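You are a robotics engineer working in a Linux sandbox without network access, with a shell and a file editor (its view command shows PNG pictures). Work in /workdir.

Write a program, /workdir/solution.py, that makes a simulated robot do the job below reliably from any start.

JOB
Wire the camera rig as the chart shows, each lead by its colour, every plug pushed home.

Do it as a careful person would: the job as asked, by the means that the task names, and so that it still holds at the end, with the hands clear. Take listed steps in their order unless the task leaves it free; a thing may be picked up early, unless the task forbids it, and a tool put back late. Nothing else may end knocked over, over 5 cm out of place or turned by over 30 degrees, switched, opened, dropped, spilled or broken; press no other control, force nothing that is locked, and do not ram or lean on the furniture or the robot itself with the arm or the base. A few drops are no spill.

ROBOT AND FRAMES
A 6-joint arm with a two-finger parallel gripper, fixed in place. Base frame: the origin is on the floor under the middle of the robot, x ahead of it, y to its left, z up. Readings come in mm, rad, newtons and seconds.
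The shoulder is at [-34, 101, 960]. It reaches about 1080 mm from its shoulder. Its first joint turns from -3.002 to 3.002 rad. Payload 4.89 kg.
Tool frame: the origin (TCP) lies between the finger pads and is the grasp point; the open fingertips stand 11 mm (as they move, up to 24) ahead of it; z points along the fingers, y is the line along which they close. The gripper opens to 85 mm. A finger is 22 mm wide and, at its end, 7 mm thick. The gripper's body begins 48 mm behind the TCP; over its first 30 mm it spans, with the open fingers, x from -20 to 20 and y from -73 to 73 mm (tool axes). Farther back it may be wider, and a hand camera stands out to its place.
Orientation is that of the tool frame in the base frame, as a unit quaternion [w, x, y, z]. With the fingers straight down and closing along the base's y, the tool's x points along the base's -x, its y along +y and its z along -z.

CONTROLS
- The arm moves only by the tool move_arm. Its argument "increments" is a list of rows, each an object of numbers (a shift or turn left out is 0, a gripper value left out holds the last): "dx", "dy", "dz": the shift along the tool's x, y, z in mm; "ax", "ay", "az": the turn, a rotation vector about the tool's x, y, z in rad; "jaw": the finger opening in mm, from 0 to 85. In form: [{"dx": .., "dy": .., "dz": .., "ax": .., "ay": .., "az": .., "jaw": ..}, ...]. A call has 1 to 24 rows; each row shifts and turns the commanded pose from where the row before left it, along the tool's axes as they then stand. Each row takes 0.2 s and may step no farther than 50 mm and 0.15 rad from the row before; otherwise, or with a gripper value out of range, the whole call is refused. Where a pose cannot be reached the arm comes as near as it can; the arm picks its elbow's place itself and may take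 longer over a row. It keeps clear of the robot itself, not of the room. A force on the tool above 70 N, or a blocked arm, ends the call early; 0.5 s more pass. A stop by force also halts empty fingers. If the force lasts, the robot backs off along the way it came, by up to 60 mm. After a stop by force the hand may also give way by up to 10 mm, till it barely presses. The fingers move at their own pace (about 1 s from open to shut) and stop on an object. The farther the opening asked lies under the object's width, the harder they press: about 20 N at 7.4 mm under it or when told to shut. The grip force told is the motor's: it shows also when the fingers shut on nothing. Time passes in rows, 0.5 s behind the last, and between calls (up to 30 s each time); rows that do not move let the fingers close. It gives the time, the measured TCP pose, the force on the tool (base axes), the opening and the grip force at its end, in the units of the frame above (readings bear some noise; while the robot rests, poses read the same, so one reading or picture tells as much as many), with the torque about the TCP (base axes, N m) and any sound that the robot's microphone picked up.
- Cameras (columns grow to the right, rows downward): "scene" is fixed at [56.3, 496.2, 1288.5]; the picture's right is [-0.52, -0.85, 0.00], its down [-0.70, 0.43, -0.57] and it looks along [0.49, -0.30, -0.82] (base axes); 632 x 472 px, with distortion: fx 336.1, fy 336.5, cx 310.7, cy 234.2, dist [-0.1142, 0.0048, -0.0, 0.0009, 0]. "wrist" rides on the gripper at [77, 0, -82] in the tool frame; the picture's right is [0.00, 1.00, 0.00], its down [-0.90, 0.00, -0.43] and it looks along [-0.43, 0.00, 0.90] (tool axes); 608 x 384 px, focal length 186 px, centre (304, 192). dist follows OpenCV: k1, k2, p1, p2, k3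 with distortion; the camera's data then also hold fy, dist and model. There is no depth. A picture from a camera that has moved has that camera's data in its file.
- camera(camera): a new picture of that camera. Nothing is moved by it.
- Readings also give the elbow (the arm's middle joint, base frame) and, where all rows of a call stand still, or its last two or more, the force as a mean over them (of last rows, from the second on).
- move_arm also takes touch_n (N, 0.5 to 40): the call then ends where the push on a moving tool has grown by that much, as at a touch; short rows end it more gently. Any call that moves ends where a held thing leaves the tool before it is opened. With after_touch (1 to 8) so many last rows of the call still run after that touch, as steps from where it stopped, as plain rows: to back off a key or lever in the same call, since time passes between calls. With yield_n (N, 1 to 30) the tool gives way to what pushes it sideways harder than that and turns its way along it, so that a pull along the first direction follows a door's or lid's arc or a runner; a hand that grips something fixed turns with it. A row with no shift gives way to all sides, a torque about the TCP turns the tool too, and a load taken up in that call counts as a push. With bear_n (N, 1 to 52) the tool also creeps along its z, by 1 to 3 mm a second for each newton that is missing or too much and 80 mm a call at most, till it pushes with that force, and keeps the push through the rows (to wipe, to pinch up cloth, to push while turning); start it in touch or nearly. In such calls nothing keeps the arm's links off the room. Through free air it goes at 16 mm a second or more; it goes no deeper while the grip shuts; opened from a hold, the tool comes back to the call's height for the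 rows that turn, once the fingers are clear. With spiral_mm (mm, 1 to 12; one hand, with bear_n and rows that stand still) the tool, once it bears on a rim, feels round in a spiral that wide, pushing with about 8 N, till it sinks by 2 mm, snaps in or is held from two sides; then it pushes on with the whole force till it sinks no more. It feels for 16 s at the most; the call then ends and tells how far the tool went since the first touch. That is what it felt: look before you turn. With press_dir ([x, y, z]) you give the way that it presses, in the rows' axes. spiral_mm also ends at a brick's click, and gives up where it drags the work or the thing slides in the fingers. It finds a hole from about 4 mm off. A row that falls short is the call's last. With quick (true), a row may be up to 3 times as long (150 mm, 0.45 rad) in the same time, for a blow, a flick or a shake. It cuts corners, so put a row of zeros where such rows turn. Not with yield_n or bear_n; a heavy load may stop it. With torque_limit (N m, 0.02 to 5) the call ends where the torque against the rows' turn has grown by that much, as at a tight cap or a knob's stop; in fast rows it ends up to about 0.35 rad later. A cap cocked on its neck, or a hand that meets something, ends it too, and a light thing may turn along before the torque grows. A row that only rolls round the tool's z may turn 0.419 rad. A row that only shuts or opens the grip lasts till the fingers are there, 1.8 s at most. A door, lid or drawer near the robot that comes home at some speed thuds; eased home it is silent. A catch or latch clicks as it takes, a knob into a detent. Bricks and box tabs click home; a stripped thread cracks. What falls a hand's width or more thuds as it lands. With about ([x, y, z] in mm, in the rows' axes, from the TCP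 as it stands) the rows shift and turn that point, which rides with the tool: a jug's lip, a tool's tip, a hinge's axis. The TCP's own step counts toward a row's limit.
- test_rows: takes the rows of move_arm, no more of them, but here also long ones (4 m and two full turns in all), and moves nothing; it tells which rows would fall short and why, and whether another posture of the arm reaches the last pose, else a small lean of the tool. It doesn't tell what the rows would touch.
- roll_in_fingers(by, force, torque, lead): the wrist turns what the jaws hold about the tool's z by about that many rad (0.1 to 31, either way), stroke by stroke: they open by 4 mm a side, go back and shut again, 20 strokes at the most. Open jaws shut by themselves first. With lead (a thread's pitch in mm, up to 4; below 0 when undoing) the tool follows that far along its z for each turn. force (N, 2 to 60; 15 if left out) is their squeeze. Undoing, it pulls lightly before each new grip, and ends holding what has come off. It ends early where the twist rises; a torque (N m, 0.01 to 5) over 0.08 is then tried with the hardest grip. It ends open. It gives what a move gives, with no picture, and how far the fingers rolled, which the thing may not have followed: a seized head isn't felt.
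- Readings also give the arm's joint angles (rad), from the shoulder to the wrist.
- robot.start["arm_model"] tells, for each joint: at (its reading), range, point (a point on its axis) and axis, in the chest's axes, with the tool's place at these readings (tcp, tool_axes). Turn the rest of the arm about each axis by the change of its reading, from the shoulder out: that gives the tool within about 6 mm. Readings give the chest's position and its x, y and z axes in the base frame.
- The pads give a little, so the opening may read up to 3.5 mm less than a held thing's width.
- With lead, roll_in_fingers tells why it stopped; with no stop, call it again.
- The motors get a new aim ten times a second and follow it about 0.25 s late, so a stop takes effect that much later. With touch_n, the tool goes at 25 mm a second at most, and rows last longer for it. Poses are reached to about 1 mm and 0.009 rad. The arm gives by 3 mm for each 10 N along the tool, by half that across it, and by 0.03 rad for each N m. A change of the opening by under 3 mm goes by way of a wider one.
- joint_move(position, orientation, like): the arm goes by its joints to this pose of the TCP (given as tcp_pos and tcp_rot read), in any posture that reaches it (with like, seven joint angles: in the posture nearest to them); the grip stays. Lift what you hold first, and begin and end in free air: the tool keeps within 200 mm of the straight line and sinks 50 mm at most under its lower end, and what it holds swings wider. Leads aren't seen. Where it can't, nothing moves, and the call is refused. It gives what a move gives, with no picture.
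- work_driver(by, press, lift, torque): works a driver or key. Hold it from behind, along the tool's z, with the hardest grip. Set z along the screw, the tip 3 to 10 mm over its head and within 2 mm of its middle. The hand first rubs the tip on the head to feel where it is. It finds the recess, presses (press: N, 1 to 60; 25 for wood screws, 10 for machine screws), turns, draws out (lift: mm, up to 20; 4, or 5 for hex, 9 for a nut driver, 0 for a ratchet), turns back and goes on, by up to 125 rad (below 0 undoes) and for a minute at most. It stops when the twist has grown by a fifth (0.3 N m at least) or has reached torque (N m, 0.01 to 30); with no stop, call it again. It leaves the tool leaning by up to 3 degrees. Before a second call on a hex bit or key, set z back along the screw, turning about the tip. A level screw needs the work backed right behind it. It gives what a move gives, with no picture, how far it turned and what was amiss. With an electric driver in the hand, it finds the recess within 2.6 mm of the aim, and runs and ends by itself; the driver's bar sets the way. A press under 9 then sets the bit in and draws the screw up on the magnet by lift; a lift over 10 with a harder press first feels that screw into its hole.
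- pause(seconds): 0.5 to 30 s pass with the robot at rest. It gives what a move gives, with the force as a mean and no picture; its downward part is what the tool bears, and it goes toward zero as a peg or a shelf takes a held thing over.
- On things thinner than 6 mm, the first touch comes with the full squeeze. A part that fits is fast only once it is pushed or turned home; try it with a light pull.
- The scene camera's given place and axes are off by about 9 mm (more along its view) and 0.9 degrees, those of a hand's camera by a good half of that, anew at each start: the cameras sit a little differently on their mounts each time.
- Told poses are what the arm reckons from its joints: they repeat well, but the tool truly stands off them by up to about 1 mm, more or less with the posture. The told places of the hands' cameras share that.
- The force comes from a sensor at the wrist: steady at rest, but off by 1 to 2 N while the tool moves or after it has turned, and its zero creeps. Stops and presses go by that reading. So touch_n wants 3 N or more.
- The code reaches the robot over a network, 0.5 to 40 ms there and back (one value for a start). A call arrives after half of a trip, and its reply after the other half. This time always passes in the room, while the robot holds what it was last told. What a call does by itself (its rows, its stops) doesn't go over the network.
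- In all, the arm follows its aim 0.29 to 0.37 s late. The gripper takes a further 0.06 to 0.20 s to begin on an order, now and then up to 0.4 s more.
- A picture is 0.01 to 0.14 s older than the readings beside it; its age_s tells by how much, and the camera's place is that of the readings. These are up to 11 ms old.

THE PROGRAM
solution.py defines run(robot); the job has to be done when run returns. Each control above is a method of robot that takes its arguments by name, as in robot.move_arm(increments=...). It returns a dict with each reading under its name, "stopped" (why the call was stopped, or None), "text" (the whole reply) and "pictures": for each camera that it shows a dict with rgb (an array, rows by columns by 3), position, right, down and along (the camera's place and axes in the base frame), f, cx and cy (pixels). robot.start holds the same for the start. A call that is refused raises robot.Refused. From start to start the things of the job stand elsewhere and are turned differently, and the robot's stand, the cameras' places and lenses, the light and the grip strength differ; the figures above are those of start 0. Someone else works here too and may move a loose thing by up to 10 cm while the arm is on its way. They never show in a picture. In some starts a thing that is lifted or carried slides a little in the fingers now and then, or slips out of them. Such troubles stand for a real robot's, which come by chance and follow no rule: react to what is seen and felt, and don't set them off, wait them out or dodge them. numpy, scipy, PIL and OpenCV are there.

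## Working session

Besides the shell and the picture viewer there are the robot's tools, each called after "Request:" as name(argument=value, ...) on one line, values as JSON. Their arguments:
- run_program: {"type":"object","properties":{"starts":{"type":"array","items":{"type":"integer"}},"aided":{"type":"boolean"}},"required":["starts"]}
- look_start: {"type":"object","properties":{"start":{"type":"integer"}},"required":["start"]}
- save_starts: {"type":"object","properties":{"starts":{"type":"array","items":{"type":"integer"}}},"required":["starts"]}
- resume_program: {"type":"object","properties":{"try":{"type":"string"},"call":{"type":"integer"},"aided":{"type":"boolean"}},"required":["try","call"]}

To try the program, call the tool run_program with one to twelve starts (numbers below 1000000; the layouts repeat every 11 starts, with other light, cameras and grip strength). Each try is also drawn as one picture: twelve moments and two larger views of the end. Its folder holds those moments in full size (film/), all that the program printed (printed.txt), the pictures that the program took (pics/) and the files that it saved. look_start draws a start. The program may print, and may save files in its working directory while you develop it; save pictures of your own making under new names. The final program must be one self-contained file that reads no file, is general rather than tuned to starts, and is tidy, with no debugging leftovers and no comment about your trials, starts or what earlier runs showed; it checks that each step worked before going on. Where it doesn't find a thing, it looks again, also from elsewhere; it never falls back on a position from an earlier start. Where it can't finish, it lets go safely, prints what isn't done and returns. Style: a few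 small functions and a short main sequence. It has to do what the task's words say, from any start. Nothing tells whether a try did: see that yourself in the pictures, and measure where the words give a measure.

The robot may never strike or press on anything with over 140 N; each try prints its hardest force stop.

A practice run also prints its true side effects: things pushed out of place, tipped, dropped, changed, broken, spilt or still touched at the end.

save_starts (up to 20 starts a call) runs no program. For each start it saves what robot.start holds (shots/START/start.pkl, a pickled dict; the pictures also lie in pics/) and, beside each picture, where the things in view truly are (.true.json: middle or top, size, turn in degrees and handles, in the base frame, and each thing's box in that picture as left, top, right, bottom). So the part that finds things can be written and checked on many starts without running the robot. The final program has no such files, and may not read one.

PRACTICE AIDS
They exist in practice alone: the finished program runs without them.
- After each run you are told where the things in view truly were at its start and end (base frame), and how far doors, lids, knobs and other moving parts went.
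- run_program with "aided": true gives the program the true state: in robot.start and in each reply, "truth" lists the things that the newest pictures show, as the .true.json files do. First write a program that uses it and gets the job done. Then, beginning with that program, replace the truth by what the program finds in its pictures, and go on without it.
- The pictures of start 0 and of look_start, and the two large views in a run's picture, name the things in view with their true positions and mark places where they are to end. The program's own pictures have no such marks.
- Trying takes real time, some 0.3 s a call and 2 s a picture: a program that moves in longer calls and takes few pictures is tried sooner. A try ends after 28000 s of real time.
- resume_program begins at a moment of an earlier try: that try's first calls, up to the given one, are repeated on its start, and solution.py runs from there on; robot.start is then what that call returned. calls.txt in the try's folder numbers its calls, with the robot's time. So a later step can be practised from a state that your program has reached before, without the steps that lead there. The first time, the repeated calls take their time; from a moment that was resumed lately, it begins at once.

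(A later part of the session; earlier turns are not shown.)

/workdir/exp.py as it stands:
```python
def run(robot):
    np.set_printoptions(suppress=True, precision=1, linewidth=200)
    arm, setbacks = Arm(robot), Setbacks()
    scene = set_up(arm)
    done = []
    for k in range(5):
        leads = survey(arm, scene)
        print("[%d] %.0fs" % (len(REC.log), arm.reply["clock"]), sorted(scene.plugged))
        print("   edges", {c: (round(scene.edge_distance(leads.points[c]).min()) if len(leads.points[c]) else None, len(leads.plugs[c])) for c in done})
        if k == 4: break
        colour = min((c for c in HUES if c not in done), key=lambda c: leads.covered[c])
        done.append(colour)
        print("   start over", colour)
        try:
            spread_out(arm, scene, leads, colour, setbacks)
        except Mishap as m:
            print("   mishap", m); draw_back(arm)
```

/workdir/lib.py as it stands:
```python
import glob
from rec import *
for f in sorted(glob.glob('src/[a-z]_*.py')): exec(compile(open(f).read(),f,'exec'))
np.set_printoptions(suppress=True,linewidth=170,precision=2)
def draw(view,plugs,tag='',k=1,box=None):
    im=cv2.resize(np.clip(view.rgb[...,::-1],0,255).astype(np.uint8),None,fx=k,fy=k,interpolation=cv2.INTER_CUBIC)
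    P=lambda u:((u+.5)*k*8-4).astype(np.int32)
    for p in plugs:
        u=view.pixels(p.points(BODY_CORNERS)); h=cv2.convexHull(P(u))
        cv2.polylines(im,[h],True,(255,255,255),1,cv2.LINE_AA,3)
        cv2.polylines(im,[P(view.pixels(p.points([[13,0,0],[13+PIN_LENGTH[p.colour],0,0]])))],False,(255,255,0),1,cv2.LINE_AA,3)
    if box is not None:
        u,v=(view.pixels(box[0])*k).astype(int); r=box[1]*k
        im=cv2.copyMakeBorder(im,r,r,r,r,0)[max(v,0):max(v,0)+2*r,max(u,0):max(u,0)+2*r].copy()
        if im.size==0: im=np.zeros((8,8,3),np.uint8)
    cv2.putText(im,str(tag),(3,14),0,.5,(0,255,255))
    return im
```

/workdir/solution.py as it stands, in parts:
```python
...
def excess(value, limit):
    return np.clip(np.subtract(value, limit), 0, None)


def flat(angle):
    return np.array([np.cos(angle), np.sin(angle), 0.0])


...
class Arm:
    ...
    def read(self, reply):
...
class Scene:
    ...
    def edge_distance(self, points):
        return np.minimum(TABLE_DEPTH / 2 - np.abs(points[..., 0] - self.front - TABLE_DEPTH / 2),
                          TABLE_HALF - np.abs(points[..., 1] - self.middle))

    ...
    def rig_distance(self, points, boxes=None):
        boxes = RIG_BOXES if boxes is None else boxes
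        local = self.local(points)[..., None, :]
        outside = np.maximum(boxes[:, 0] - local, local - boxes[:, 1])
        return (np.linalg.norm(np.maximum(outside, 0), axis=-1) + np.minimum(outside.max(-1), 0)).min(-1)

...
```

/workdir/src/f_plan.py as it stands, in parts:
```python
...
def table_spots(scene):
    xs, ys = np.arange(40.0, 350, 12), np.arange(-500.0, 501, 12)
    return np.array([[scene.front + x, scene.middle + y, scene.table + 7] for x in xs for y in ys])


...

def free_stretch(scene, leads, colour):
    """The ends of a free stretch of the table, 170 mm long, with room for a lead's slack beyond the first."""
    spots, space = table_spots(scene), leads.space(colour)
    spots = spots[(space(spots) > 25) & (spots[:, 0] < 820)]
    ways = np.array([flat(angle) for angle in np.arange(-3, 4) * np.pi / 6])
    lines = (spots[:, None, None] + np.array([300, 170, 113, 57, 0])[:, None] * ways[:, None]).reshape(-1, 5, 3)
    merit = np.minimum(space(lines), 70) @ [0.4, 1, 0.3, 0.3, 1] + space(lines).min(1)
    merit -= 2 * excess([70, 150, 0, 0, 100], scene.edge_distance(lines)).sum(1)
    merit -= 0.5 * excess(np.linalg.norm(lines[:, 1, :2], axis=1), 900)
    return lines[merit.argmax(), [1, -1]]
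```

Request:
run_program(starts=[26,29,36,33], aided=true)

```text
start 26: the program ran to its end; ended at 252 s after 136 calls; force stops 0; side effects: none; picture: runs/022_start26/film.png
truly, at the start (base frame, mm): blue lead middle [744.0, -147.0, 743.0]; blue plug middle [624.0, -133.0, 747.0], turned 167.0 degrees; blue plug middle [635.0, -95.0, 747.0], turned 119.0 degrees; green lead middle [862.0, 460.0, 743.0]; green plug middle [742.0, 423.0, 747.0], turned 175.0 degrees; green plug middle [750.0, 442.0, 747.0], turned -6.0 degrees; yellow lead middle [693.0, -163.0, 746.0]; yellow plug middle [590.0, -227.0, 747.0], turned 28.0 degrees; yellow plug middle [571.0, -192.0, 747.0], turned -6.0 degrees; purple lead middle [695.0, 589.0, 743.0]; purple plug middle [571.0, 567.0, 747.0], turned -111.0 degrees; purple plug middle [575.0, 606.0, 747.0], turned -99.0 degrees; orange lead middle [763.0, 520.0, 743.0]; orange plug middle [638.0, 517.0, 747.0], turned -96.0 degrees; orange plug middle [645.0, 556.0, 747.0], turned 21.0 degrees; red lead middle [842.0, -89.0, 743.0]
truly, at the end (base frame, mm): blue lead middle [744.0, -147.0, 743.0]; blue plug middle [624.0, -133.0, 747.0], turned 142.0 degrees; blue plug middle [635.0, -95.0, 747.0], turned -117.0 degrees; green lead middle [846.0, 435.0, 746.0]; green plug middle [878.0, 561.0, 747.0], turned 11.0 degrees; green plug middle [719.0, 437.0, 747.0], turned 0.0 degrees; yellow lead middle [621.0, -283.0, 746.0]; yellow plug middle [721.0, -237.0, 750.0], turned -173.0 degrees; yellow plug middle [756.0, -283.0, 747.0], turned 16.0 degrees; purple lead middle [695.0, 589.0, 743.0]; purple plug middle [571.0, 567.0, 747.0], turned -131.0 degrees; purple plug middle [575.0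, 606.0, 747.0], turned -99.0 degrees; orange lead middle [561.0, 514.0, 756.0]; orange plug middle [683.0, 503.0, 747.0], turned -93.0 degrees; orange plug middle [667.0, 481.0, 749.0], turned -136.0 degrees; red lead middle [801.0, -41.0, 744.0]

start 29: the program ran to its end; ended at 245 s after 131 calls; force stops 0; side effects: none; picture: runs/022_start29/film.png
truly, at the start (base frame, mm): blue lead middle [742.0, -61.0, 744.0]; blue plug middle [643.0, -130.0, 747.0], turned 41.0 degrees; blue plug middle [625.0, -94.0, 747.0], turned -85.0 degrees; green lead middle [833.0, 499.0, 744.0]; green plug middle [712.0, 489.0, 747.0], turned -9.0 degrees; green plug middle [715.0, 529.0, 747.0], turned -93.0 degrees; yellow lead middle [756.0, -211.0, 743.0]; yellow plug middle [633.0, -223.0, 747.0], turned -24.0 degrees; yellow plug middle [635.0, -183.0, 747.0], turned -35.0 degrees; purple lead middle [677.0, 684.0, 743.0]; purple plug middle [570.0, 622.0, 747.0], turned 1.0 degrees; purple plug middle [555.0, 659.0, 747.0], turned -10.0 degrees; orange lead middle [734.0, 487.0, 743.0]; orange plug middle [611.0, 468.0, 747.0], turned -175.0 degrees; orange plug middle [611.0, 508.0, 747.0], turned -98.0 degrees; red lead middle [783.0, -35.0, 745.0]
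truly, at the end (base frame, mm): blue lead middle [737.0, -36.0, 755.0]; blue plug middle [639.0, -110.0, 747.0], turned -51.0 degrees; blue plug middle [636.0, -90.0, 747.0], turned -60.0 degrees; green lead middle [833.0, 499.0, 744.0]; green plug middle [712.0, 489.0, 747.0], turned -6.0 degrees; green plug middle [715.0, 529.0, 747.0], turned -73.0 degrees; yellow lead middle [604.0, -204.0, 745.0]; yellow plug middle [742.0, -183.0, 747.0], turned 14.0 degrees; yellow plug middle [701.0, -249.0, 750.0], turned -169.0 degrees; purple lead middle [677.0, 685.0, 743.0]; purple plug middle [570.0, 622.0, 747.0], turned -161.0 degrees; purple plug middle [555.0, 659.0, 747.0], turned -29.0 degrees; orange lead middle [733.0, 484.0, 743.0]; orange plug middle [611.0, 468.0, 747.0], turned -77.0 degrees; orange plug middle [611.0, 501.0, 747.0], turned 177.0 degrees; red lead middle [605.0, 629.0, 761.0]

start 36: the program ran to its end; ended at 290 s after 140 calls; force stops 0; side effects: none; picture: runs/022_start36/film.png
truly, at the start (base frame, mm): blue lead middle [737.0, -197.0, 743.0]; blue plug middle [631.0, -257.0, 747.0], turned 70.0 degrees; blue plug middle [618.0, -220.0, 747.0], turned -71.0 degrees; green lead middle [700.0, 292.0, 743.0]; green plug middle [605.0, 217.0, 747.0], turned -93.0 degrees; green plug middle [602.0, 257.0, 747.0], turned -154.0 degrees; yellow lead middle [764.0, -341.0, 743.0]; yellow plug middle [644.0, -374.0, 747.0], turned -14.0 degrees; yellow plug middle [640.0, -334.0, 747.0], turned -25.0 degrees; purple lead middle [875.0, 438.0, 743.0]; purple plug middle [762.0, 488.0, 747.0], turned -53.0 degrees; purple plug middle [784.0, 522.0, 747.0], turned -64.0 degrees; orange lead middle [795.0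, 311.0, 743.0]; orange plug middle [675.0, 339.0, 747.0], turned -22.0 degrees; orange plug middle [691.0, 376.0, 747.0], turned -19.0 degrees; red lead middle [730.0, -128.0, 743.0]
truly, at the end (base frame, mm): blue lead middle [737.0, -197.0, 743.0]; blue plug middle [631.0, -257.0, 747.0], turned -153.0 degrees; blue plug middle [618.0, -220.0, 747.0], turned -81.0 degrees; green lead middle [649.0, 362.0, 768.0]; green plug middle [554.0, 312.0, 694.0], turned -50.0 degrees; green plug middle [794.0, 345.0, 747.0], turned 86.0 degrees; yellow lead middle [573.0, -378.0, 742.0]; yellow plug middle [688.0, -317.0, 747.0], turned -149.0 degrees; yellow plug middle [696.0, -391.0, 748.0], turned -162.0 degrees; purple lead middle [875.0, 438.0, 743.0]; purple plug middle [762.0, 489.0, 747.0], turned 68.0 degrees; purple plug middle [784.0, 522.0, 747.0], turned -64.0 degrees; orange lead middle [665.0, 496.0, 744.0]; orange plug middle [692.0, 375.0, 747.0], turned -121.0 degrees; orange plug middle [764.0, 466.0, 747.0], turned 170.0 degrees; red lead middle [726.0, -257.0, 762.0]

start 33: the program ran to its end; ended at 279 s after 142 calls; force stops 0; side effects: none; picture: runs/022_start33/film.png
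truly, at the start (base frame, mm): blue lead middle [677.0, -17.0, 743.0]; blue plug middle [573.0, -80.0, 747.0], turned 41.0 degrees; blue plug middle [558.0, -43.0, 747.0], turned -49.0 degrees; green lead middle [797.0, 540.0, 744.0]; green plug middle [682.0, 499.0, 747.0], turned 114.0 degrees; green plug middle [676.0, 547.0, 747.0], turned 8.0 degrees; yellow lead middle [730.0, -174.0, 743.0]; yellow plug middle [606.0, -173.0, 747.0], turned -30.0 degrees; yellow plug middle [613.0, -134.0, 747.0], turned -41.0 degrees; purple lead middle [627.0, 603.0, 743.0]; purple plug middle [507.0, 572.0, 747.0], turned 26.0 degrees; purple plug middle [504.0, 612.0, 747.0], turned -20.0 degrees; orange lead middle [681.0, 545.0, 743.0]; orange plug middle [578.0, 482.0, 747.0], turned 15.0 degrees; orange plug middle [558.0, 518.0, 747.0], turned -124.0 degrees; red lead middle [755.0, 33.0, 767.0]
truly, at the end (base frame, mm): blue lead middle [677.0, -17.0, 743.0]; blue plug middle [573.0, -80.0, 747.0], turned -96.0 degrees; blue plug middle [558.0, -43.0, 747.0], turned -49.0 degrees; green lead middle [624.0, 566.0, 761.0]; green plug middle [716.0, 471.0, 747.0], turned -139.0 degrees; green plug middle [515.0, 522.0, 747.0], turned 89.0 degrees; yellow lead middle [601.0, -197.0, 744.0]; yellow plug middle [710.0, -131.0, 747.0], turned -145.0 degrees; yellow plug middle [728.0, -204.0, 749.0], turned -159.0 degrees; purple lead middle [627.0, 603.0, 743.0]; purple plug middle [507.0, 572.0, 747.0], turned 1.0 degrees; purple plug middle [504.0, 612.0, 747.0], turned -10.0 degrees; orange lead middle [611.0, -95.0, 745.0]; orange plug middle [705.0, -70.0, 750.0], turned 153.0 degrees; orange plug middle [747.0, -107.0, 747.0], turned -72.0 degrees; red lead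 middle [671.0, 695.0, 749.0]
```

```bash
cd /workdir; for s in 26 29 36 33; do echo == $s; grep -E "edges|stretch|start over|cable|mishap|HEARD" runs/022_start$s/log.txt | cut -c1-170; done; python3 replay.py 022_start36:0,1,2,3,4
```

```text
== 26
   edges {}
   start over red
   cable [779.8 -69.1 742.7] [779.8 -68.8 743.7] 38.01758322679302
   cable width 3.3 [-0.1 -0.1 -2.5]
   stretch [ 873.5 -133.3  746.7] [726.3 -48.3 746.7] [182.8 220. ]
   edges {'red': (149, 2)}
   start over orange
   cable [709.2 543.8 742.7] [709.2 543.8 743.5] 37.73626269053
   cable width 3.3 [-0.2  0.8 -2.3]
   stretch [776.3 491.7 746.7] [606.3 491.7 746.7] [258. 100.]
   edges {'red': (73, 3), 'orange': (12, 2)}
   start over yellow
   cable [ 644.6 -202.4  742.7] [ 644.5 -202.2  742.7] 36.96277307223306
   cable width 3.3 [ 0.2  0.1 -1.6]
   stretch [ 836.3 -252.3  746.7] [ 666.3 -252.3  746.7] [98. 98.]
   edges {'red': (91, 3), 'orange': (12, 2), 'yellow': (22, 2)}
   start over green
   cable [800.1 461.1 742.7] [800.1 461.1 744. ] 30.488919833709886
   cable width 3.3 [-0.3 -0.1 -3.7]
   stretch [873.5 516.7 746.7] [726.3 431.7 746.7] [182.8 220. ]
   edges {'red': (73, 3), 'orange': (12, 2), 'yellow': (22, 2), 'green': (162, 2)}
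== 29
   edges {}
   start over red
   cable [845.8 -59.  743.8] [845.7 -58.7 746.2] 4.68424109292177
   cable width 2.8 [ 0.6 -0.1 -5.6]
   stretch [826.1 598.8 747.8] [656.1 598.8 747.8] [150. 148.]
   edges {'red': (10, 2)}
   start over yellow
   cable [ 694.4 -188.2  743.8] [ 694.5 -188.   744.7] 37.952048631981825
   cable width 3.1 [ 0.2  0.3 -3.5]
   stretch [ 791.3 -168.2  747.8] [ 644.1 -253.2  747.8] [183.  98.]
   edges {'red': (10, 2), 'yellow': (12, 2)}
   start over green
   cable [794.  522.7 743.8] [794.  522.7 744.2] 37.38247994973722
   cable width 0.3 [ 0.4  0.  -0.1]
   edges {'red': (10, 2), 'yellow': (11, 2), 'green': (134, 2)}
   start over blue
   edges {'red': (10, 2), 'yellow': (10, 2), 'green': (134, 2), 'blue': (113, 5)}
== 36
   edges {}
   start over red
   cable [ 676.4 -143.1  742.8] [ 676.4 -143.   743.7] 17.795841010485415
   cable width 3.5 [ 0.5  0.2 -2.7]
   stretch [ 897.1 -262.5  746.8] [ 727.1 -262.5  746.8] [208. 172.]
   edges {'red': (79, 3)}
   start over orange
   cable [798.7 345.7 742.8] [798.7 345.7 743. ] 37.147880747724344
   cable width 3.2 [ 0.1 -0.3 -2.8]
   stretch [802.3 396.5 746.8] [655.1 481.5 746.8] [223. 100.]
   edges {'red': (78, 3), 'orange': (49, 2)}
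   start over yellow
   cable [ 696.1 -327.8  742.8] [ 696.1 -327.6  744.2] 38.40513129420435
   cable width 3.2 [ 0.2 -0.5 -3.2]
   stretch [ 790.3 -309.5  746.8] [ 643.1 -394.5  746.8] [171.  86.]
   edges {'red': (79, 2), 'orange': (48, 2), 'yellow': (11, 2)}
   start over green
   cable [718.9 295.  742.8] [719.  294.8 742.8] 15.748681550321301
   cable width 3.2 [-0.1 -0.3 -1.8]
   stretch [825.1 325.5 746.8] [655.1 325.5 746.8] [270. 100.]
   edges {'red': (80, 2), 'orange': (48, 2), 'yellow': (11, 2), 'green': (12, 1)}
== 33
   edges {}
   start over red
   cable [727.7  52.  742.7] [727.2  53.1 745.7] 14.137370135112114
   cable width 2.7 [-0.3 -0.4 -4.9]
   stretch [823.1 624.8 746.7] [675.9 709.8 746.7] [175.  90.]
   edges {'red': (35, 3)}
   start over orange
   cable [635.2 497.8 742.7] [635.1 498.  743.6] 28.045197340284282
   cable width 3.1 [-0.4  0.5 -2.8]
   stretch [821.9 -82.2 746.7] [651.9 -82.2 746.7] [184. 196.]
   edges {'red': (35, 2), 'orange': (63, 2)}
   start over yellow
   cable [ 669.2 -144.7  742.7] [ 669.3 -143.9  743.7] 38.07579546946579
   cable width 3.1 [-0.4  0.3 -2.7]
   stretch [ 823.1 -117.2  746.7] [ 675.9 -202.2  746.7] [182.8  98. ]
   edges {'red': (35, 3), 'orange': (66, 2), 'yellow': (56, 3)}
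   start over green
   cable [604.1 549.6 742.7] [604.2 549.5 744.3] 38.675932510629764
   cable width 2.3 [ 0.1  0.4 -4.4]
   stretch [737.9 517.8 746.7] [567.9 517.8 746.7] [268. 112.]
   edges {'red': (35, 2), 'orange': (67, 2), 'yellow': (55, 2), 'green': (44, 2)}
```

View /workdir/v/a.png

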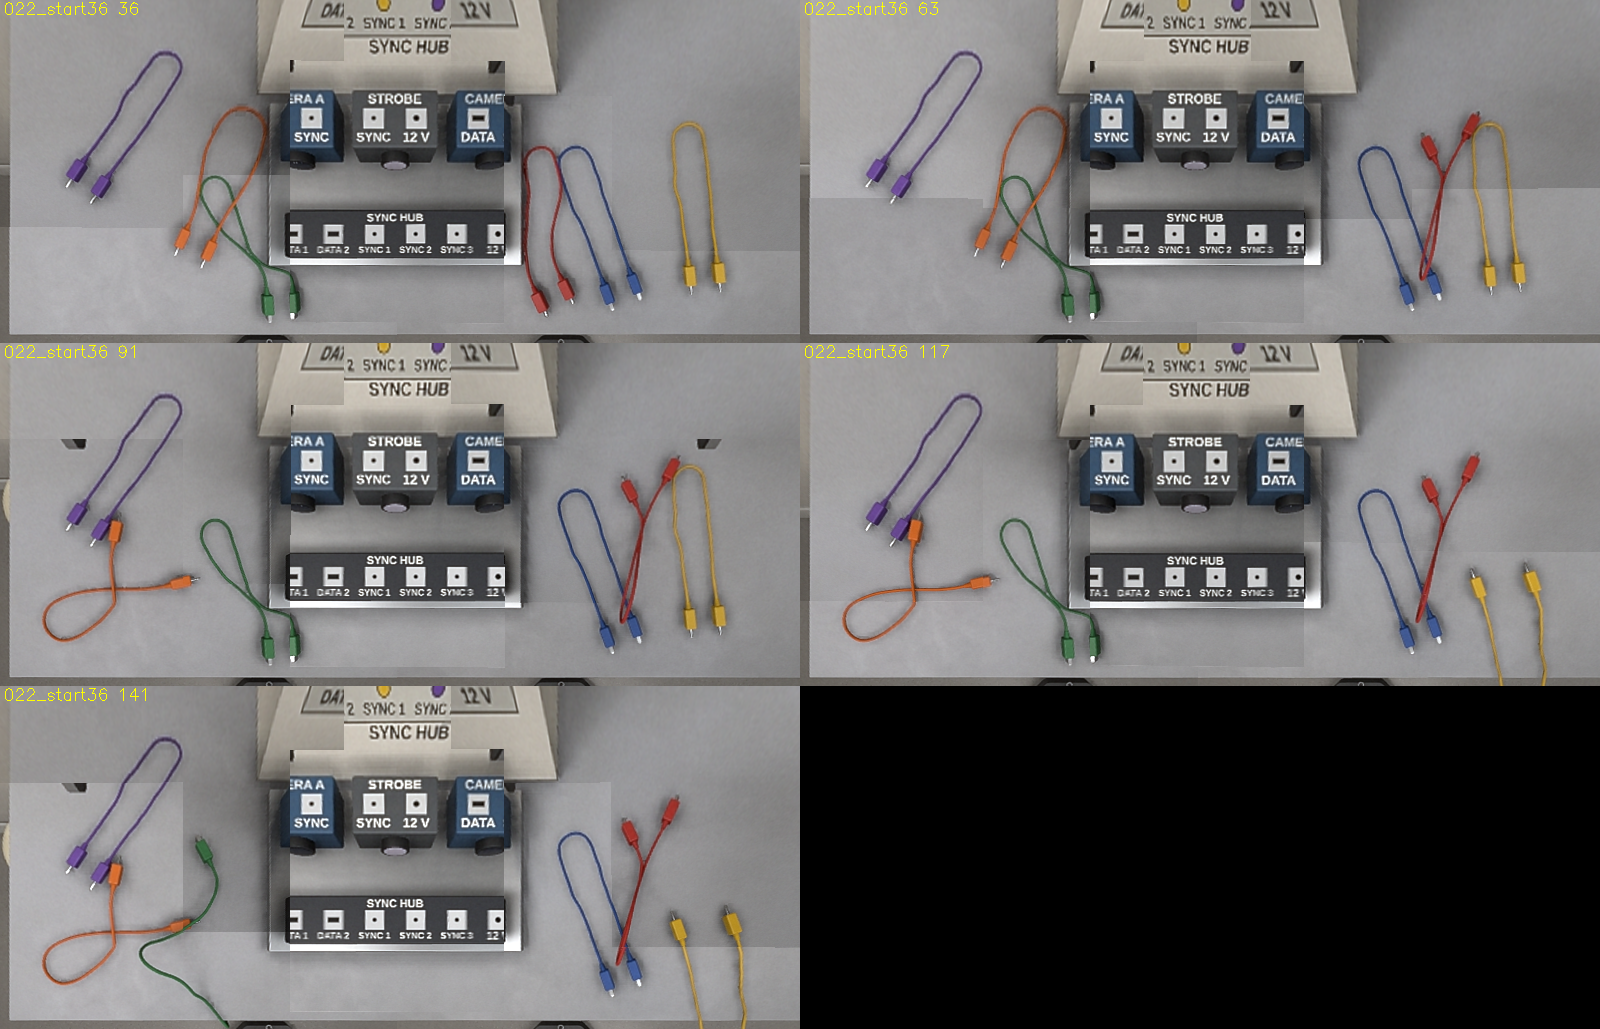

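```bash
cd /workdir; python3 - <<'E'
from ed import *
s=open('src/f_plan.py').read()
s=s[:s.index('def free_stretch(')]+'''def free_stretch(scene, leads, colour):
    """The near and the far end of a free stretch of the table, with room for a lead's slack beyond them."""
    spots, space = table_spots(scene), leads.space(colour)
    ways = np.array([flat(angle) for angle in np.arange(-3, 4) * np.pi / 9])
    lines = (spots[:, None, None] + np.array([-40, 0, 75, 150, 270])[:, None] * ways[:, None]).reshape(-1, 5, 3)
    lines = lines[(scene.edge_distance(lines) > [100, 130, 130, 130, 80]).all(1)]
    free = space(lines)
    merit = np.minimum(free, 70) @ [0.5, 1, 1, 0.5, 0.3] + free.min(1)
    merit -= excess(np.linalg.norm(lines[:, 3, :2], axis=1), 900) + 3 * excess(30, scene.rig_distance(lines)).sum(1)
    return lines[merit.argmax(), [1, 3]]
'''
open('src/f_plan.py','w').write(s)
E
cat src/[a-z]_*.py exp.py src/dev.py > solution.py
```

```text
(no output)
```

Request:
run_program(starts=[26,29,36,33,27,30], aided=true)

```text
start 26: the program ran to its end; ended at 255 s after 136 calls; force stops 0; side effects: none; picture: runs/023_start26/film.png
truly, at the start (base frame, mm): blue lead middle [744.0, -147.0, 743.0]; blue plug middle [624.0, -133.0, 747.0], turned 167.0 degrees; blue plug middle [635.0, -95.0, 747.0], turned 119.0 degrees; green lead middle [862.0, 460.0, 743.0]; green plug middle [742.0, 423.0, 747.0], turned 175.0 degrees; green plug middle [750.0, 442.0, 747.0], turned -6.0 degrees; yellow lead middle [693.0, -163.0, 746.0]; yellow plug middle [590.0, -227.0, 747.0], turned 28.0 degrees; yellow plug middle [571.0, -192.0, 747.0], turned -6.0 degrees; purple lead middle [695.0, 589.0, 743.0]; purple plug middle [571.0, 567.0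, 747.0], turned -111.0 degrees; purple plug middle [575.0, 606.0, 747.0], turned -99.0 degrees; orange lead middle [763.0, 520.0, 743.0]; orange plug middle [638.0, 517.0, 747.0], turned -96.0 degrees; orange plug middle [645.0, 556.0, 747.0], turned 21.0 degrees; red lead middle [842.0, -89.0, 743.0]
truly, at the end (base frame, mm): blue lead middle [744.0, -147.0, 743.0]; blue plug middle [624.0, -133.0, 747.0], turned 168.0 degrees; blue plug middle [635.0, -95.0, 747.0], turned -114.0 degrees; green lead middle [744.0, 471.0, 748.0]; green plug middle [612.0, 470.0, 747.0], turned 79.0 degrees; green plug middle [689.0, 404.0, 751.0], turned 142.0 degrees; yellow lead middle [736.0, -176.0, 756.0]; yellow plug middle [895.0, -187.0, 747.0], turned 130.0 degrees; yellow plug middle [585.0, -265.0, 747.0], turned -78.0 degrees; purple lead middle [695.0, 590.0, 743.0]; purple plug middle [571.0, 567.0, 747.0], turned -177.0 degrees; purple plug middle [575.0, 606.0, 747.0], turned -17.0 degrees; orange lead middle [709.0, 573.0, 749.0]; orange plug middle [856.0, 499.0, 747.0], turned 82.0 degrees; orange plug middle [572.0, 483.0, 747.0], turned -21.0 degrees; red lead middle [867.0, -150.0, 744.0]

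start 29: the program ran to its end; ended at 282 s after 138 calls; force stops 0; side effects: none; picture: runs/023_start29/film.png
truly, at the start (base frame, mm): blue lead middle [742.0, -61.0, 744.0]; blue plug middle [643.0, -130.0, 747.0], turned 41.0 degrees; blue plug middle [625.0, -94.0, 747.0], turned -85.0 degrees; green lead middle [833.0, 499.0, 744.0]; green plug middle [712.0, 489.0, 747.0], turned -9.0 degrees; green plug middle [715.0, 529.0, 747.0], turned -93.0 degrees; yellow lead middle [756.0, -211.0, 743.0]; yellow plug middle [633.0, -223.0, 747.0], turned -24.0 degrees; yellow plug middle [635.0, -183.0, 747.0], turned -35.0 degrees; purple lead middle [677.0, 684.0, 743.0]; purple plug middle [570.0, 622.0, 747.0], turned 1.0 degrees; purple plug middle [555.0, 659.0, 747.0], turned -10.0 degrees; orange lead middle [734.0, 487.0, 743.0]; orange plug middle [611.0, 468.0, 747.0], turned -175.0 degrees; orange plug middle [611.0, 508.0, 747.0], turned -98.0 degrees; red lead middle [783.0, -35.0, 745.0]
truly, at the end (base frame, mm): blue lead middle [738.0, -36.0, 755.0]; blue plug middle [640.0, -109.0, 747.0], turned -51.0 degrees; blue plug middle [635.0, -89.0, 747.0], turned -62.0 degrees; green lead middle [694.0, 626.0, 745.0]; green plug middle [793.0, 525.0, 747.0], turned 116.0 degrees; yellow lead middle [762.0, -141.0, 755.0]; yellow plug middle [900.0, -219.0, 747.0], turned 92.0 degrees; yellow plug middle [621.0, -212.0, 747.0], turned -73.0 degrees; purple lead middle [677.0, 685.0, 743.0]; orange lead middle [708.0, 403.0, 765.0]; orange plug middle [558.0, 450.0, 747.0], turned 73.0 degrees; orange plug middle [833.0, 397.0, 749.0], turned -154.0 degrees; red lead middle [805.0, -154.0, 750.0]; red plug middle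 [687.0, -168.0, 747.0], turned -74.0 degrees; red plug middle [713.0, -86.0, 748.0], turned -140.0 degrees; camera rig middle [685.0, 195.0, 772.0], turned -91.0 degrees

start 36: the program ran to its end; ended at 288 s after 141 calls; force stops 0; side effects: none; picture: runs/023_start36/film.png
truly, at the start (base frame, mm): blue lead middle [737.0, -197.0, 743.0]; blue plug middle [631.0, -257.0, 747.0], turned 70.0 degrees; blue plug middle [618.0, -220.0, 747.0], turned -71.0 degrees; green lead middle [700.0, 292.0, 743.0]; green plug middle [605.0, 217.0, 747.0], turned -93.0 degrees; green plug middle [602.0, 257.0, 747.0], turned -154.0 degrees; yellow lead middle [764.0, -341.0, 743.0]; yellow plug middle [644.0, -374.0, 747.0], turned -14.0 degrees; yellow plug middle [640.0, -334.0, 747.0], turned -25.0 degrees; purple lead middle [875.0, 438.0, 743.0]; purple plug middle [762.0, 488.0, 747.0], turned -53.0 degrees; purple plug middle [784.0, 522.0, 747.0], turned -64.0 degrees; orange lead middle [795.0, 311.0, 743.0]; orange plug middle [675.0, 339.0, 747.0], turned -22.0 degrees; orange plug middle [691.0, 376.0, 747.0], turned -19.0 degrees; red lead middle [730.0, -128.0, 743.0]
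truly, at the end (base frame, mm): blue lead middle [737.0, -197.0, 743.0]; blue plug middle [631.0, -257.0, 747.0], turned -170.0 degrees; blue plug middle [618.0, -220.0, 747.0], turned -148.0 degrees; green lead middle [827.0, 323.0, 744.0]; green plug middle [716.0, 318.0, 747.0], turned 55.0 degrees; green plug middle [734.0, 277.0, 747.0], turned -96.0 degrees; yellow lead middle [816.0, -260.0, 761.0]; yellow plug middle [688.0, -361.0, 747.0], turned 121.0 degrees; yellow plug middle [962.0, -305.0, 751.0], turned -133.0 degrees; purple lead middle [891.0, 471.0, 743.0]; purple plug middle [765.0, 488.0, 747.0], turned -174.0 degrees; purple plug middle [782.0, 523.0, 747.0], turned -35.0 degrees; orange lead middle [805.0, 416.0, 754.0]; orange plug middle [661.0, 383.0, 747.0], turned 96.0 degrees; orange plug middle [936.0, 418.0, 747.0], turned 115.0 degrees; red lead middle [769.0, -193.0, 746.0]

start 33: the program ran to its end; ended at 281 s after 141 calls; force stops 0; side effects: none; picture: runs/023_start33/film.png
truly, at the start (base frame, mm): blue lead middle [677.0, -17.0, 743.0]; blue plug middle [573.0, -80.0, 747.0], turned 41.0 degrees; blue plug middle [558.0, -43.0, 747.0], turned -49.0 degrees; green lead middle [797.0, 540.0, 744.0]; green plug middle [682.0, 499.0, 747.0], turned 114.0 degrees; green plug middle [676.0, 547.0, 747.0], turned 8.0 degrees; yellow lead middle [730.0, -174.0, 743.0]; yellow plug middle [606.0, -173.0, 747.0], turned -30.0 degrees; yellow plug middle [613.0, -134.0, 747.0], turned -41.0 degrees; purple lead middle [627.0, 603.0, 743.0]; purple plug middle [507.0, 572.0, 747.0], turned 26.0 degrees; purple plug middle [504.0, 612.0, 747.0], turned -20.0 degrees; orange lead middle [681.0, 545.0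, 743.0]; orange plug middle [578.0, 482.0, 747.0], turned 15.0 degrees; orange plug middle [558.0, 518.0, 747.0], turned -124.0 degrees; red lead middle [755.0, 33.0, 767.0]
truly, at the end (base frame, mm): blue lead middle [677.0, -17.0, 743.0]; blue plug middle [573.0, -80.0, 747.0], turned 159.0 degrees; blue plug middle [558.0, -43.0, 747.0], turned 10.0 degrees; green lead middle [787.0, 556.0, 743.0]; green plug middle [702.0, 512.0, 747.0], turned -5.0 degrees; green plug middle [662.0, 513.0, 747.0], turned -156.0 degrees; yellow lead middle [730.0, -174.0, 743.0]; yellow plug middle [606.0, -173.0, 747.0], turned -30.0 degrees; yellow plug middle [613.0, -133.0, 747.0], turned -90.0 degrees; purple lead middle [611.0, 701.0, 744.0]; purple plug middle [757.0, 614.0, 749.0], turned 125.0 degrees; purple plug middle [477.0, 595.0, 747.0], turned 100.0 degrees; orange lead middle [762.0, -93.0, 763.0]; orange plug middle [736.0, 48.0, 748.0], turned -2.0 degrees; orange plug middle [891.0, -93.0, 749.0], turned -126.0 degrees; red lead middle [802.0, -113.0, 750.0]

start 27: the program ran to its end; ended at 261 s after 138 calls; force stops 0; side effects: none; picture: runs/023_start27/film.png
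truly, at the start (base frame, mm): blue lead middle [809.0, -195.0, 743.0]; blue plug middle [688.0, -185.0, 747.0], turned -30.0 degrees; blue plug middle [698.0, -146.0, 747.0], turned -67.0 degrees; green lead middle [821.0, 408.0, 743.0]; green plug middle [699.0, 388.0, 747.0], turned 172.0 degrees; green plug middle [703.0, 429.0, 747.0], turned 3.0 degrees; yellow lead middle [669.0, -239.0, 743.0]; yellow plug middle [562.0, -294.0, 747.0], turned -5.0 degrees; yellow plug middle [545.0, -258.0, 747.0], turned -140.0 degrees; purple lead middle [633.0, 403.0, 743.0]; purple plug middle [509.0, 414.0, 747.0], turned 174.0 degrees; purple plug middle [520.0, 452.0, 747.0], turned -26.0 degrees; orange lead middle [705.0, 558.0, 743.0]; orange plug middle [611.0, 477.0, 747.0], turned 11.0 degrees; orange plug middle [590.0, 511.0, 747.0], turned 0.0 degrees; red lead middle [695.0, -57.0, 743.0]
truly, at the end (base frame, mm): blue lead middle [809.0, -193.0, 743.0]; blue plug middle [688.0, -185.0, 747.0], turned -150.0 degrees; blue plug middle [698.0, -146.0, 747.0], turned -24.0 degrees; green lead middle [795.0, 560.0, 747.0]; green plug middle [688.0, 626.0, 747.0], turned 119.0 degrees; green plug middle [703.0, 592.0, 751.0], turned 35.0 degrees; yellow lead middle [651.0, -192.0, 749.0]; yellow plug middle [811.0, -234.0, 749.0], turned 106.0 degrees; yellow plug middle [498.0, -279.0, 747.0], turned -61.0 degrees; purple lead middle [633.0, 403.0, 743.0]; purple plug middle [509.0, 414.0, 747.0], turned 169.0 degrees; purple plug middle [520.0, 452.0, 747.0], turned -29.0 degrees; orange lead middle [786.0, 481.0, 747.0]; orange plug middle [663.0, 520.0, 747.0], turned 167.0 degrees; orange plug middle [688.0, 491.0, 750.0], turned 21.0 degrees; red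 lead middle [639.0, -54.0, 750.0]

start 30: the program ran to its end; ended at 279 s after 142 calls; force stops 0; side effects: none; picture: runs/023_start30/film.png
truly, at the start (base frame, mm): blue lead middle [834.0, -294.0, 744.0]; blue plug middle [712.0, -288.0, 747.0], turned -11.0 degrees; blue plug middle [722.0, -251.0, 747.0], turned -87.0 degrees; green lead middle [863.0, 371.0, 744.0]; green plug middle [775.0, 284.0, 747.0], turned 153.0 degrees; green plug middle [755.0, 319.0, 747.0], turned 140.0 degrees; yellow lead middle [751.0, -337.0, 743.0]; yellow plug middle [644.0, -396.0, 747.0], turned 40.0 degrees; yellow plug middle [628.0, -360.0, 747.0], turned -147.0 degrees; purple lead middle [838.0, 429.0, 743.0]; purple plug middle [721.0, 469.0, 747.0], turned -82.0 degrees; purple plug middle [739.0, 505.0, 747.0], turned -135.0 degrees; orange lead middle [739.0, 341.0, 744.0]; orange plug middle [618.0, 328.0, 747.0], turned 27.0 degrees; orange plug middle [620.0, 369.0, 747.0], turned 58.0 degrees; red lead middle [786.0, -170.0, 743.0]
truly, at the end (base frame, mm): blue lead middle [764.0, 278.0, 751.0]; blue plug middle [630.0, 322.0, 747.0], turned -70.0 degrees; blue plug middle [901.0, 372.0, 751.0], turned -100.0 degrees; green lead middle [753.0, 410.0, 749.0]; green plug middle [941.0, 369.0, 749.0], turned 164.0 degrees; green plug middle [596.0, 306.0, 747.0], turned 104.0 degrees; yellow lead middle [751.0, -337.0, 743.0]; yellow plug middle [644.0, -396.0, 747.0], turned 27.0 degrees; yellow plug middle [628.0, -359.0, 747.0], turned -131.0 degrees; purple lead middle [838.0, 430.0, 743.0]; purple plug middle [721.0, 469.0, 747.0], turned -113.0 degrees; purple plug middle [739.0, 505.0, 747.0], turned -124.0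 degrees; orange lead middle [735.0, 502.0, 746.0]; orange plug middle [650.0, 354.0, 747.0], turned 60.0 degrees; orange plug middle [873.0, 448.0, 751.0], turned 122.0 degrees; red lead middle [786.0, -169.0, 743.0]
```

```bash
cd /workdir; for s in 26 29 36 33 27 30; do echo == $s; grep -E "edges|stretch|mishap|HEARD|cable width" runs/023_start$s/log.txt | cut -c1-170; done; python3 replay.py 023_start26:4 023_start29:4 023_start36:4 023_start33:4 023_start27:4 023_start30:4
```

```text
== 26
   edges {}
   cable width 3.3 [-0.5  0.3 -2.3]
   stretch [714.3 -48.3 746.5] [855.3 -99.6 746.5] [208. 201.]
   edges {'red': (123, 2)}
   cable width 3.3 [ 0.7  0.3 -2.3]
   stretch [654.3 503.7 746.5] [804.3 503.7 746.5] [148. 246.]
   edges {'red': (123, 2), 'orange': (55, 2)}
   cable width 3.3 [-0.4 -0.1 -1.3]
   stretch [ 690.3 -216.3  746.5] [ 840.3 -216.3  746.5] [134. 134.]
   edges {'red': (122, 2), 'orange': (54, 2), 'yellow': (65, 2)}
   cable width 2.6 [ 0.2 -0.1 -3.5]
   stretch [654.3 455.7 746.5] [804.3 455.7 746.5] [148. 252.]
   edges {'red': (122, 2), 'orange': (55, 2), 'yellow': (65, 2), 'green': (92, 2)}
== 29
   edges {}
   cable width 3.1 [-0.4  0.1 -3.7]
   stretch [ 716.1 -156.3  747.5] [ 857.1 -105.   747.5] [194. 201.]
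   edges {'red': (147, 3)}
   cable width 3.1 [ 0.2 -0.7 -2.6]
   stretch [ 692.1 -216.3  747.5] [ 842.1 -216.3  747.5] [134. 134.]
   edges {'red': (150, 2), 'yellow': (101, 2)}
   cable width 6.5 [ 1.2  0.2 -6. ]
   stretch [704.1 587.7 747.5] [854.1 587.7 747.5] [162. 162.]
   edges {'red': (149, 2), 'yellow': (100, 2), 'green': (27, 2)}
   cable width 3.7 [-0.2 -0.2 -2. ]
   stretch [656.1 443.7 747.5] [806.1 443.7 747.5] [148. 252.]
   edges {'red': (147, 2), 'yellow': (101, 2), 'green': (35, 2), 'orange': (35, 2)}
== 36
   edges {}
   cable width 3.2 [-0.6  0.7 -2.1]
   stretch [ 727.1 -286.5  746.8] [ 868.  -235.2  746.8] [172. 237.]
   edges {'red': (95, 2)}
   cable width 3.2 [ 0.3 -0.4 -1.9]
   stretch [703.1 421.5 746.8] [844.  370.2 746.8] [148.  249.3]
   edges {'red': (94, 2), 'orange': (92, 2)}
   cable width 3.5 [-0.3  0.  -2.2]
   stretch [ 763.1 -346.5  746.8] [ 904.  -295.2  746.8] [134.  185.3]
   edges {'red': (95, 2), 'orange': (93, 2), 'yellow': (104, 2)}
   cable width 3.2 [-0.1  0.  -1.4]
   stretch [703.1 325.5 746.8] [853.1 325.5 746.8] [148. 252.]
   edges {'red': (95, 2), 'orange': (92, 2), 'yellow': (104, 2), 'green': (147, 2)}
== 33
   edges {}
   cable width 2.3 [-0.6 -0.2 -6.4]
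   stretch [651.9 -94.3 746.6] [801.9 -94.3 746.6] [196. 204.]
   edges {'red': (89, 2)}
   cable width 3.1 [ 0.   0.4 -2.8]
   stretch [759.9  37.7 746.6] [834.9 -92.2 746.6] [246. 171.]
   edges {'red': (120, 2), 'orange': (91, 2)}
   cable width 3.1 [-0.7  0.4 -3.3]
   stretch [603.9 517.7 746.6] [753.9 517.7 746.6] [148. 252.]
   edges {'red': (119, 2), 'orange': (93, 3), 'green': (144, 2)}
   cable width 3.1 [ 0.1 -0.3 -2.2]
   stretch [603.9 613.7 746.6] [744.9 665.  746.6] [148.  134.7]
   edges {'red': (120, 2), 'orange': (90, 3), 'green': (145, 2), 'purple': (10, 2)}
== 27
   edges {}
   cable width 3.2 [-0.3 -0.5 -2.3]
   stretch [605.1 -92.4 747.3] [755.1 -92.4 747.3] [148. 252.]
   edges {'red': (12, 2)}
   cable width 3.2 [ 0.7  0.2 -3. ]
   stretch [605.1 531.6 747.3] [746.  480.3 747.3] [148.  237.3]
   edges {'red': (12, 2), 'orange': (132, 2)}
   cable width 3.2 [ 0.7  0.3 -3. ]
   stretch [ 605.1 -248.4  747.3] [ 755.1 -248.4  747.3] [134. 134.]
   edges {'red': (11, 2), 'orange': (135, 2), 'yellow': (27, 2)}
   cable width 3.2 [ 0.2  0.2 -3.8]
   stretch [605.1 579.6 747.3] [755.1 579.6 747.3] [138. 138.]
   edges {'red': (12, 2), 'orange': (134, 2), 'yellow': (28, 2), 'green': (75, 2)}
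== 30
   edges {}
   cable width 0.0 [-0.   0.3  2.6]
   edges {'red': (90, 2)}
   cable width 3.2 [-0.2 -0.4 -2.1]
   stretch [693.7 349.2 746.7] [808.6 445.6 746.7] [136.  173.6]
   edges {'red': (90, 2), 'orange': (27, 2)}
   cable width 3.2 [-0.1  0.1 -2.9]
   stretch [705.7 301.2 746.7] [846.6 352.5 746.7] [148. 261.]
   edges {'red': (90, 2), 'orange': (26, 2), 'green': (27, 2)}
   cable width 3.2 [ 0.1  0.4 -2.3]
   stretch [705.7 301.2 746.7] [846.6 352.5 746.7] [148. 261.]
   edges {'red': (91, 2), 'orange': (40, 2), 'green': (23, 2), 'blue': (59, 2)}
```

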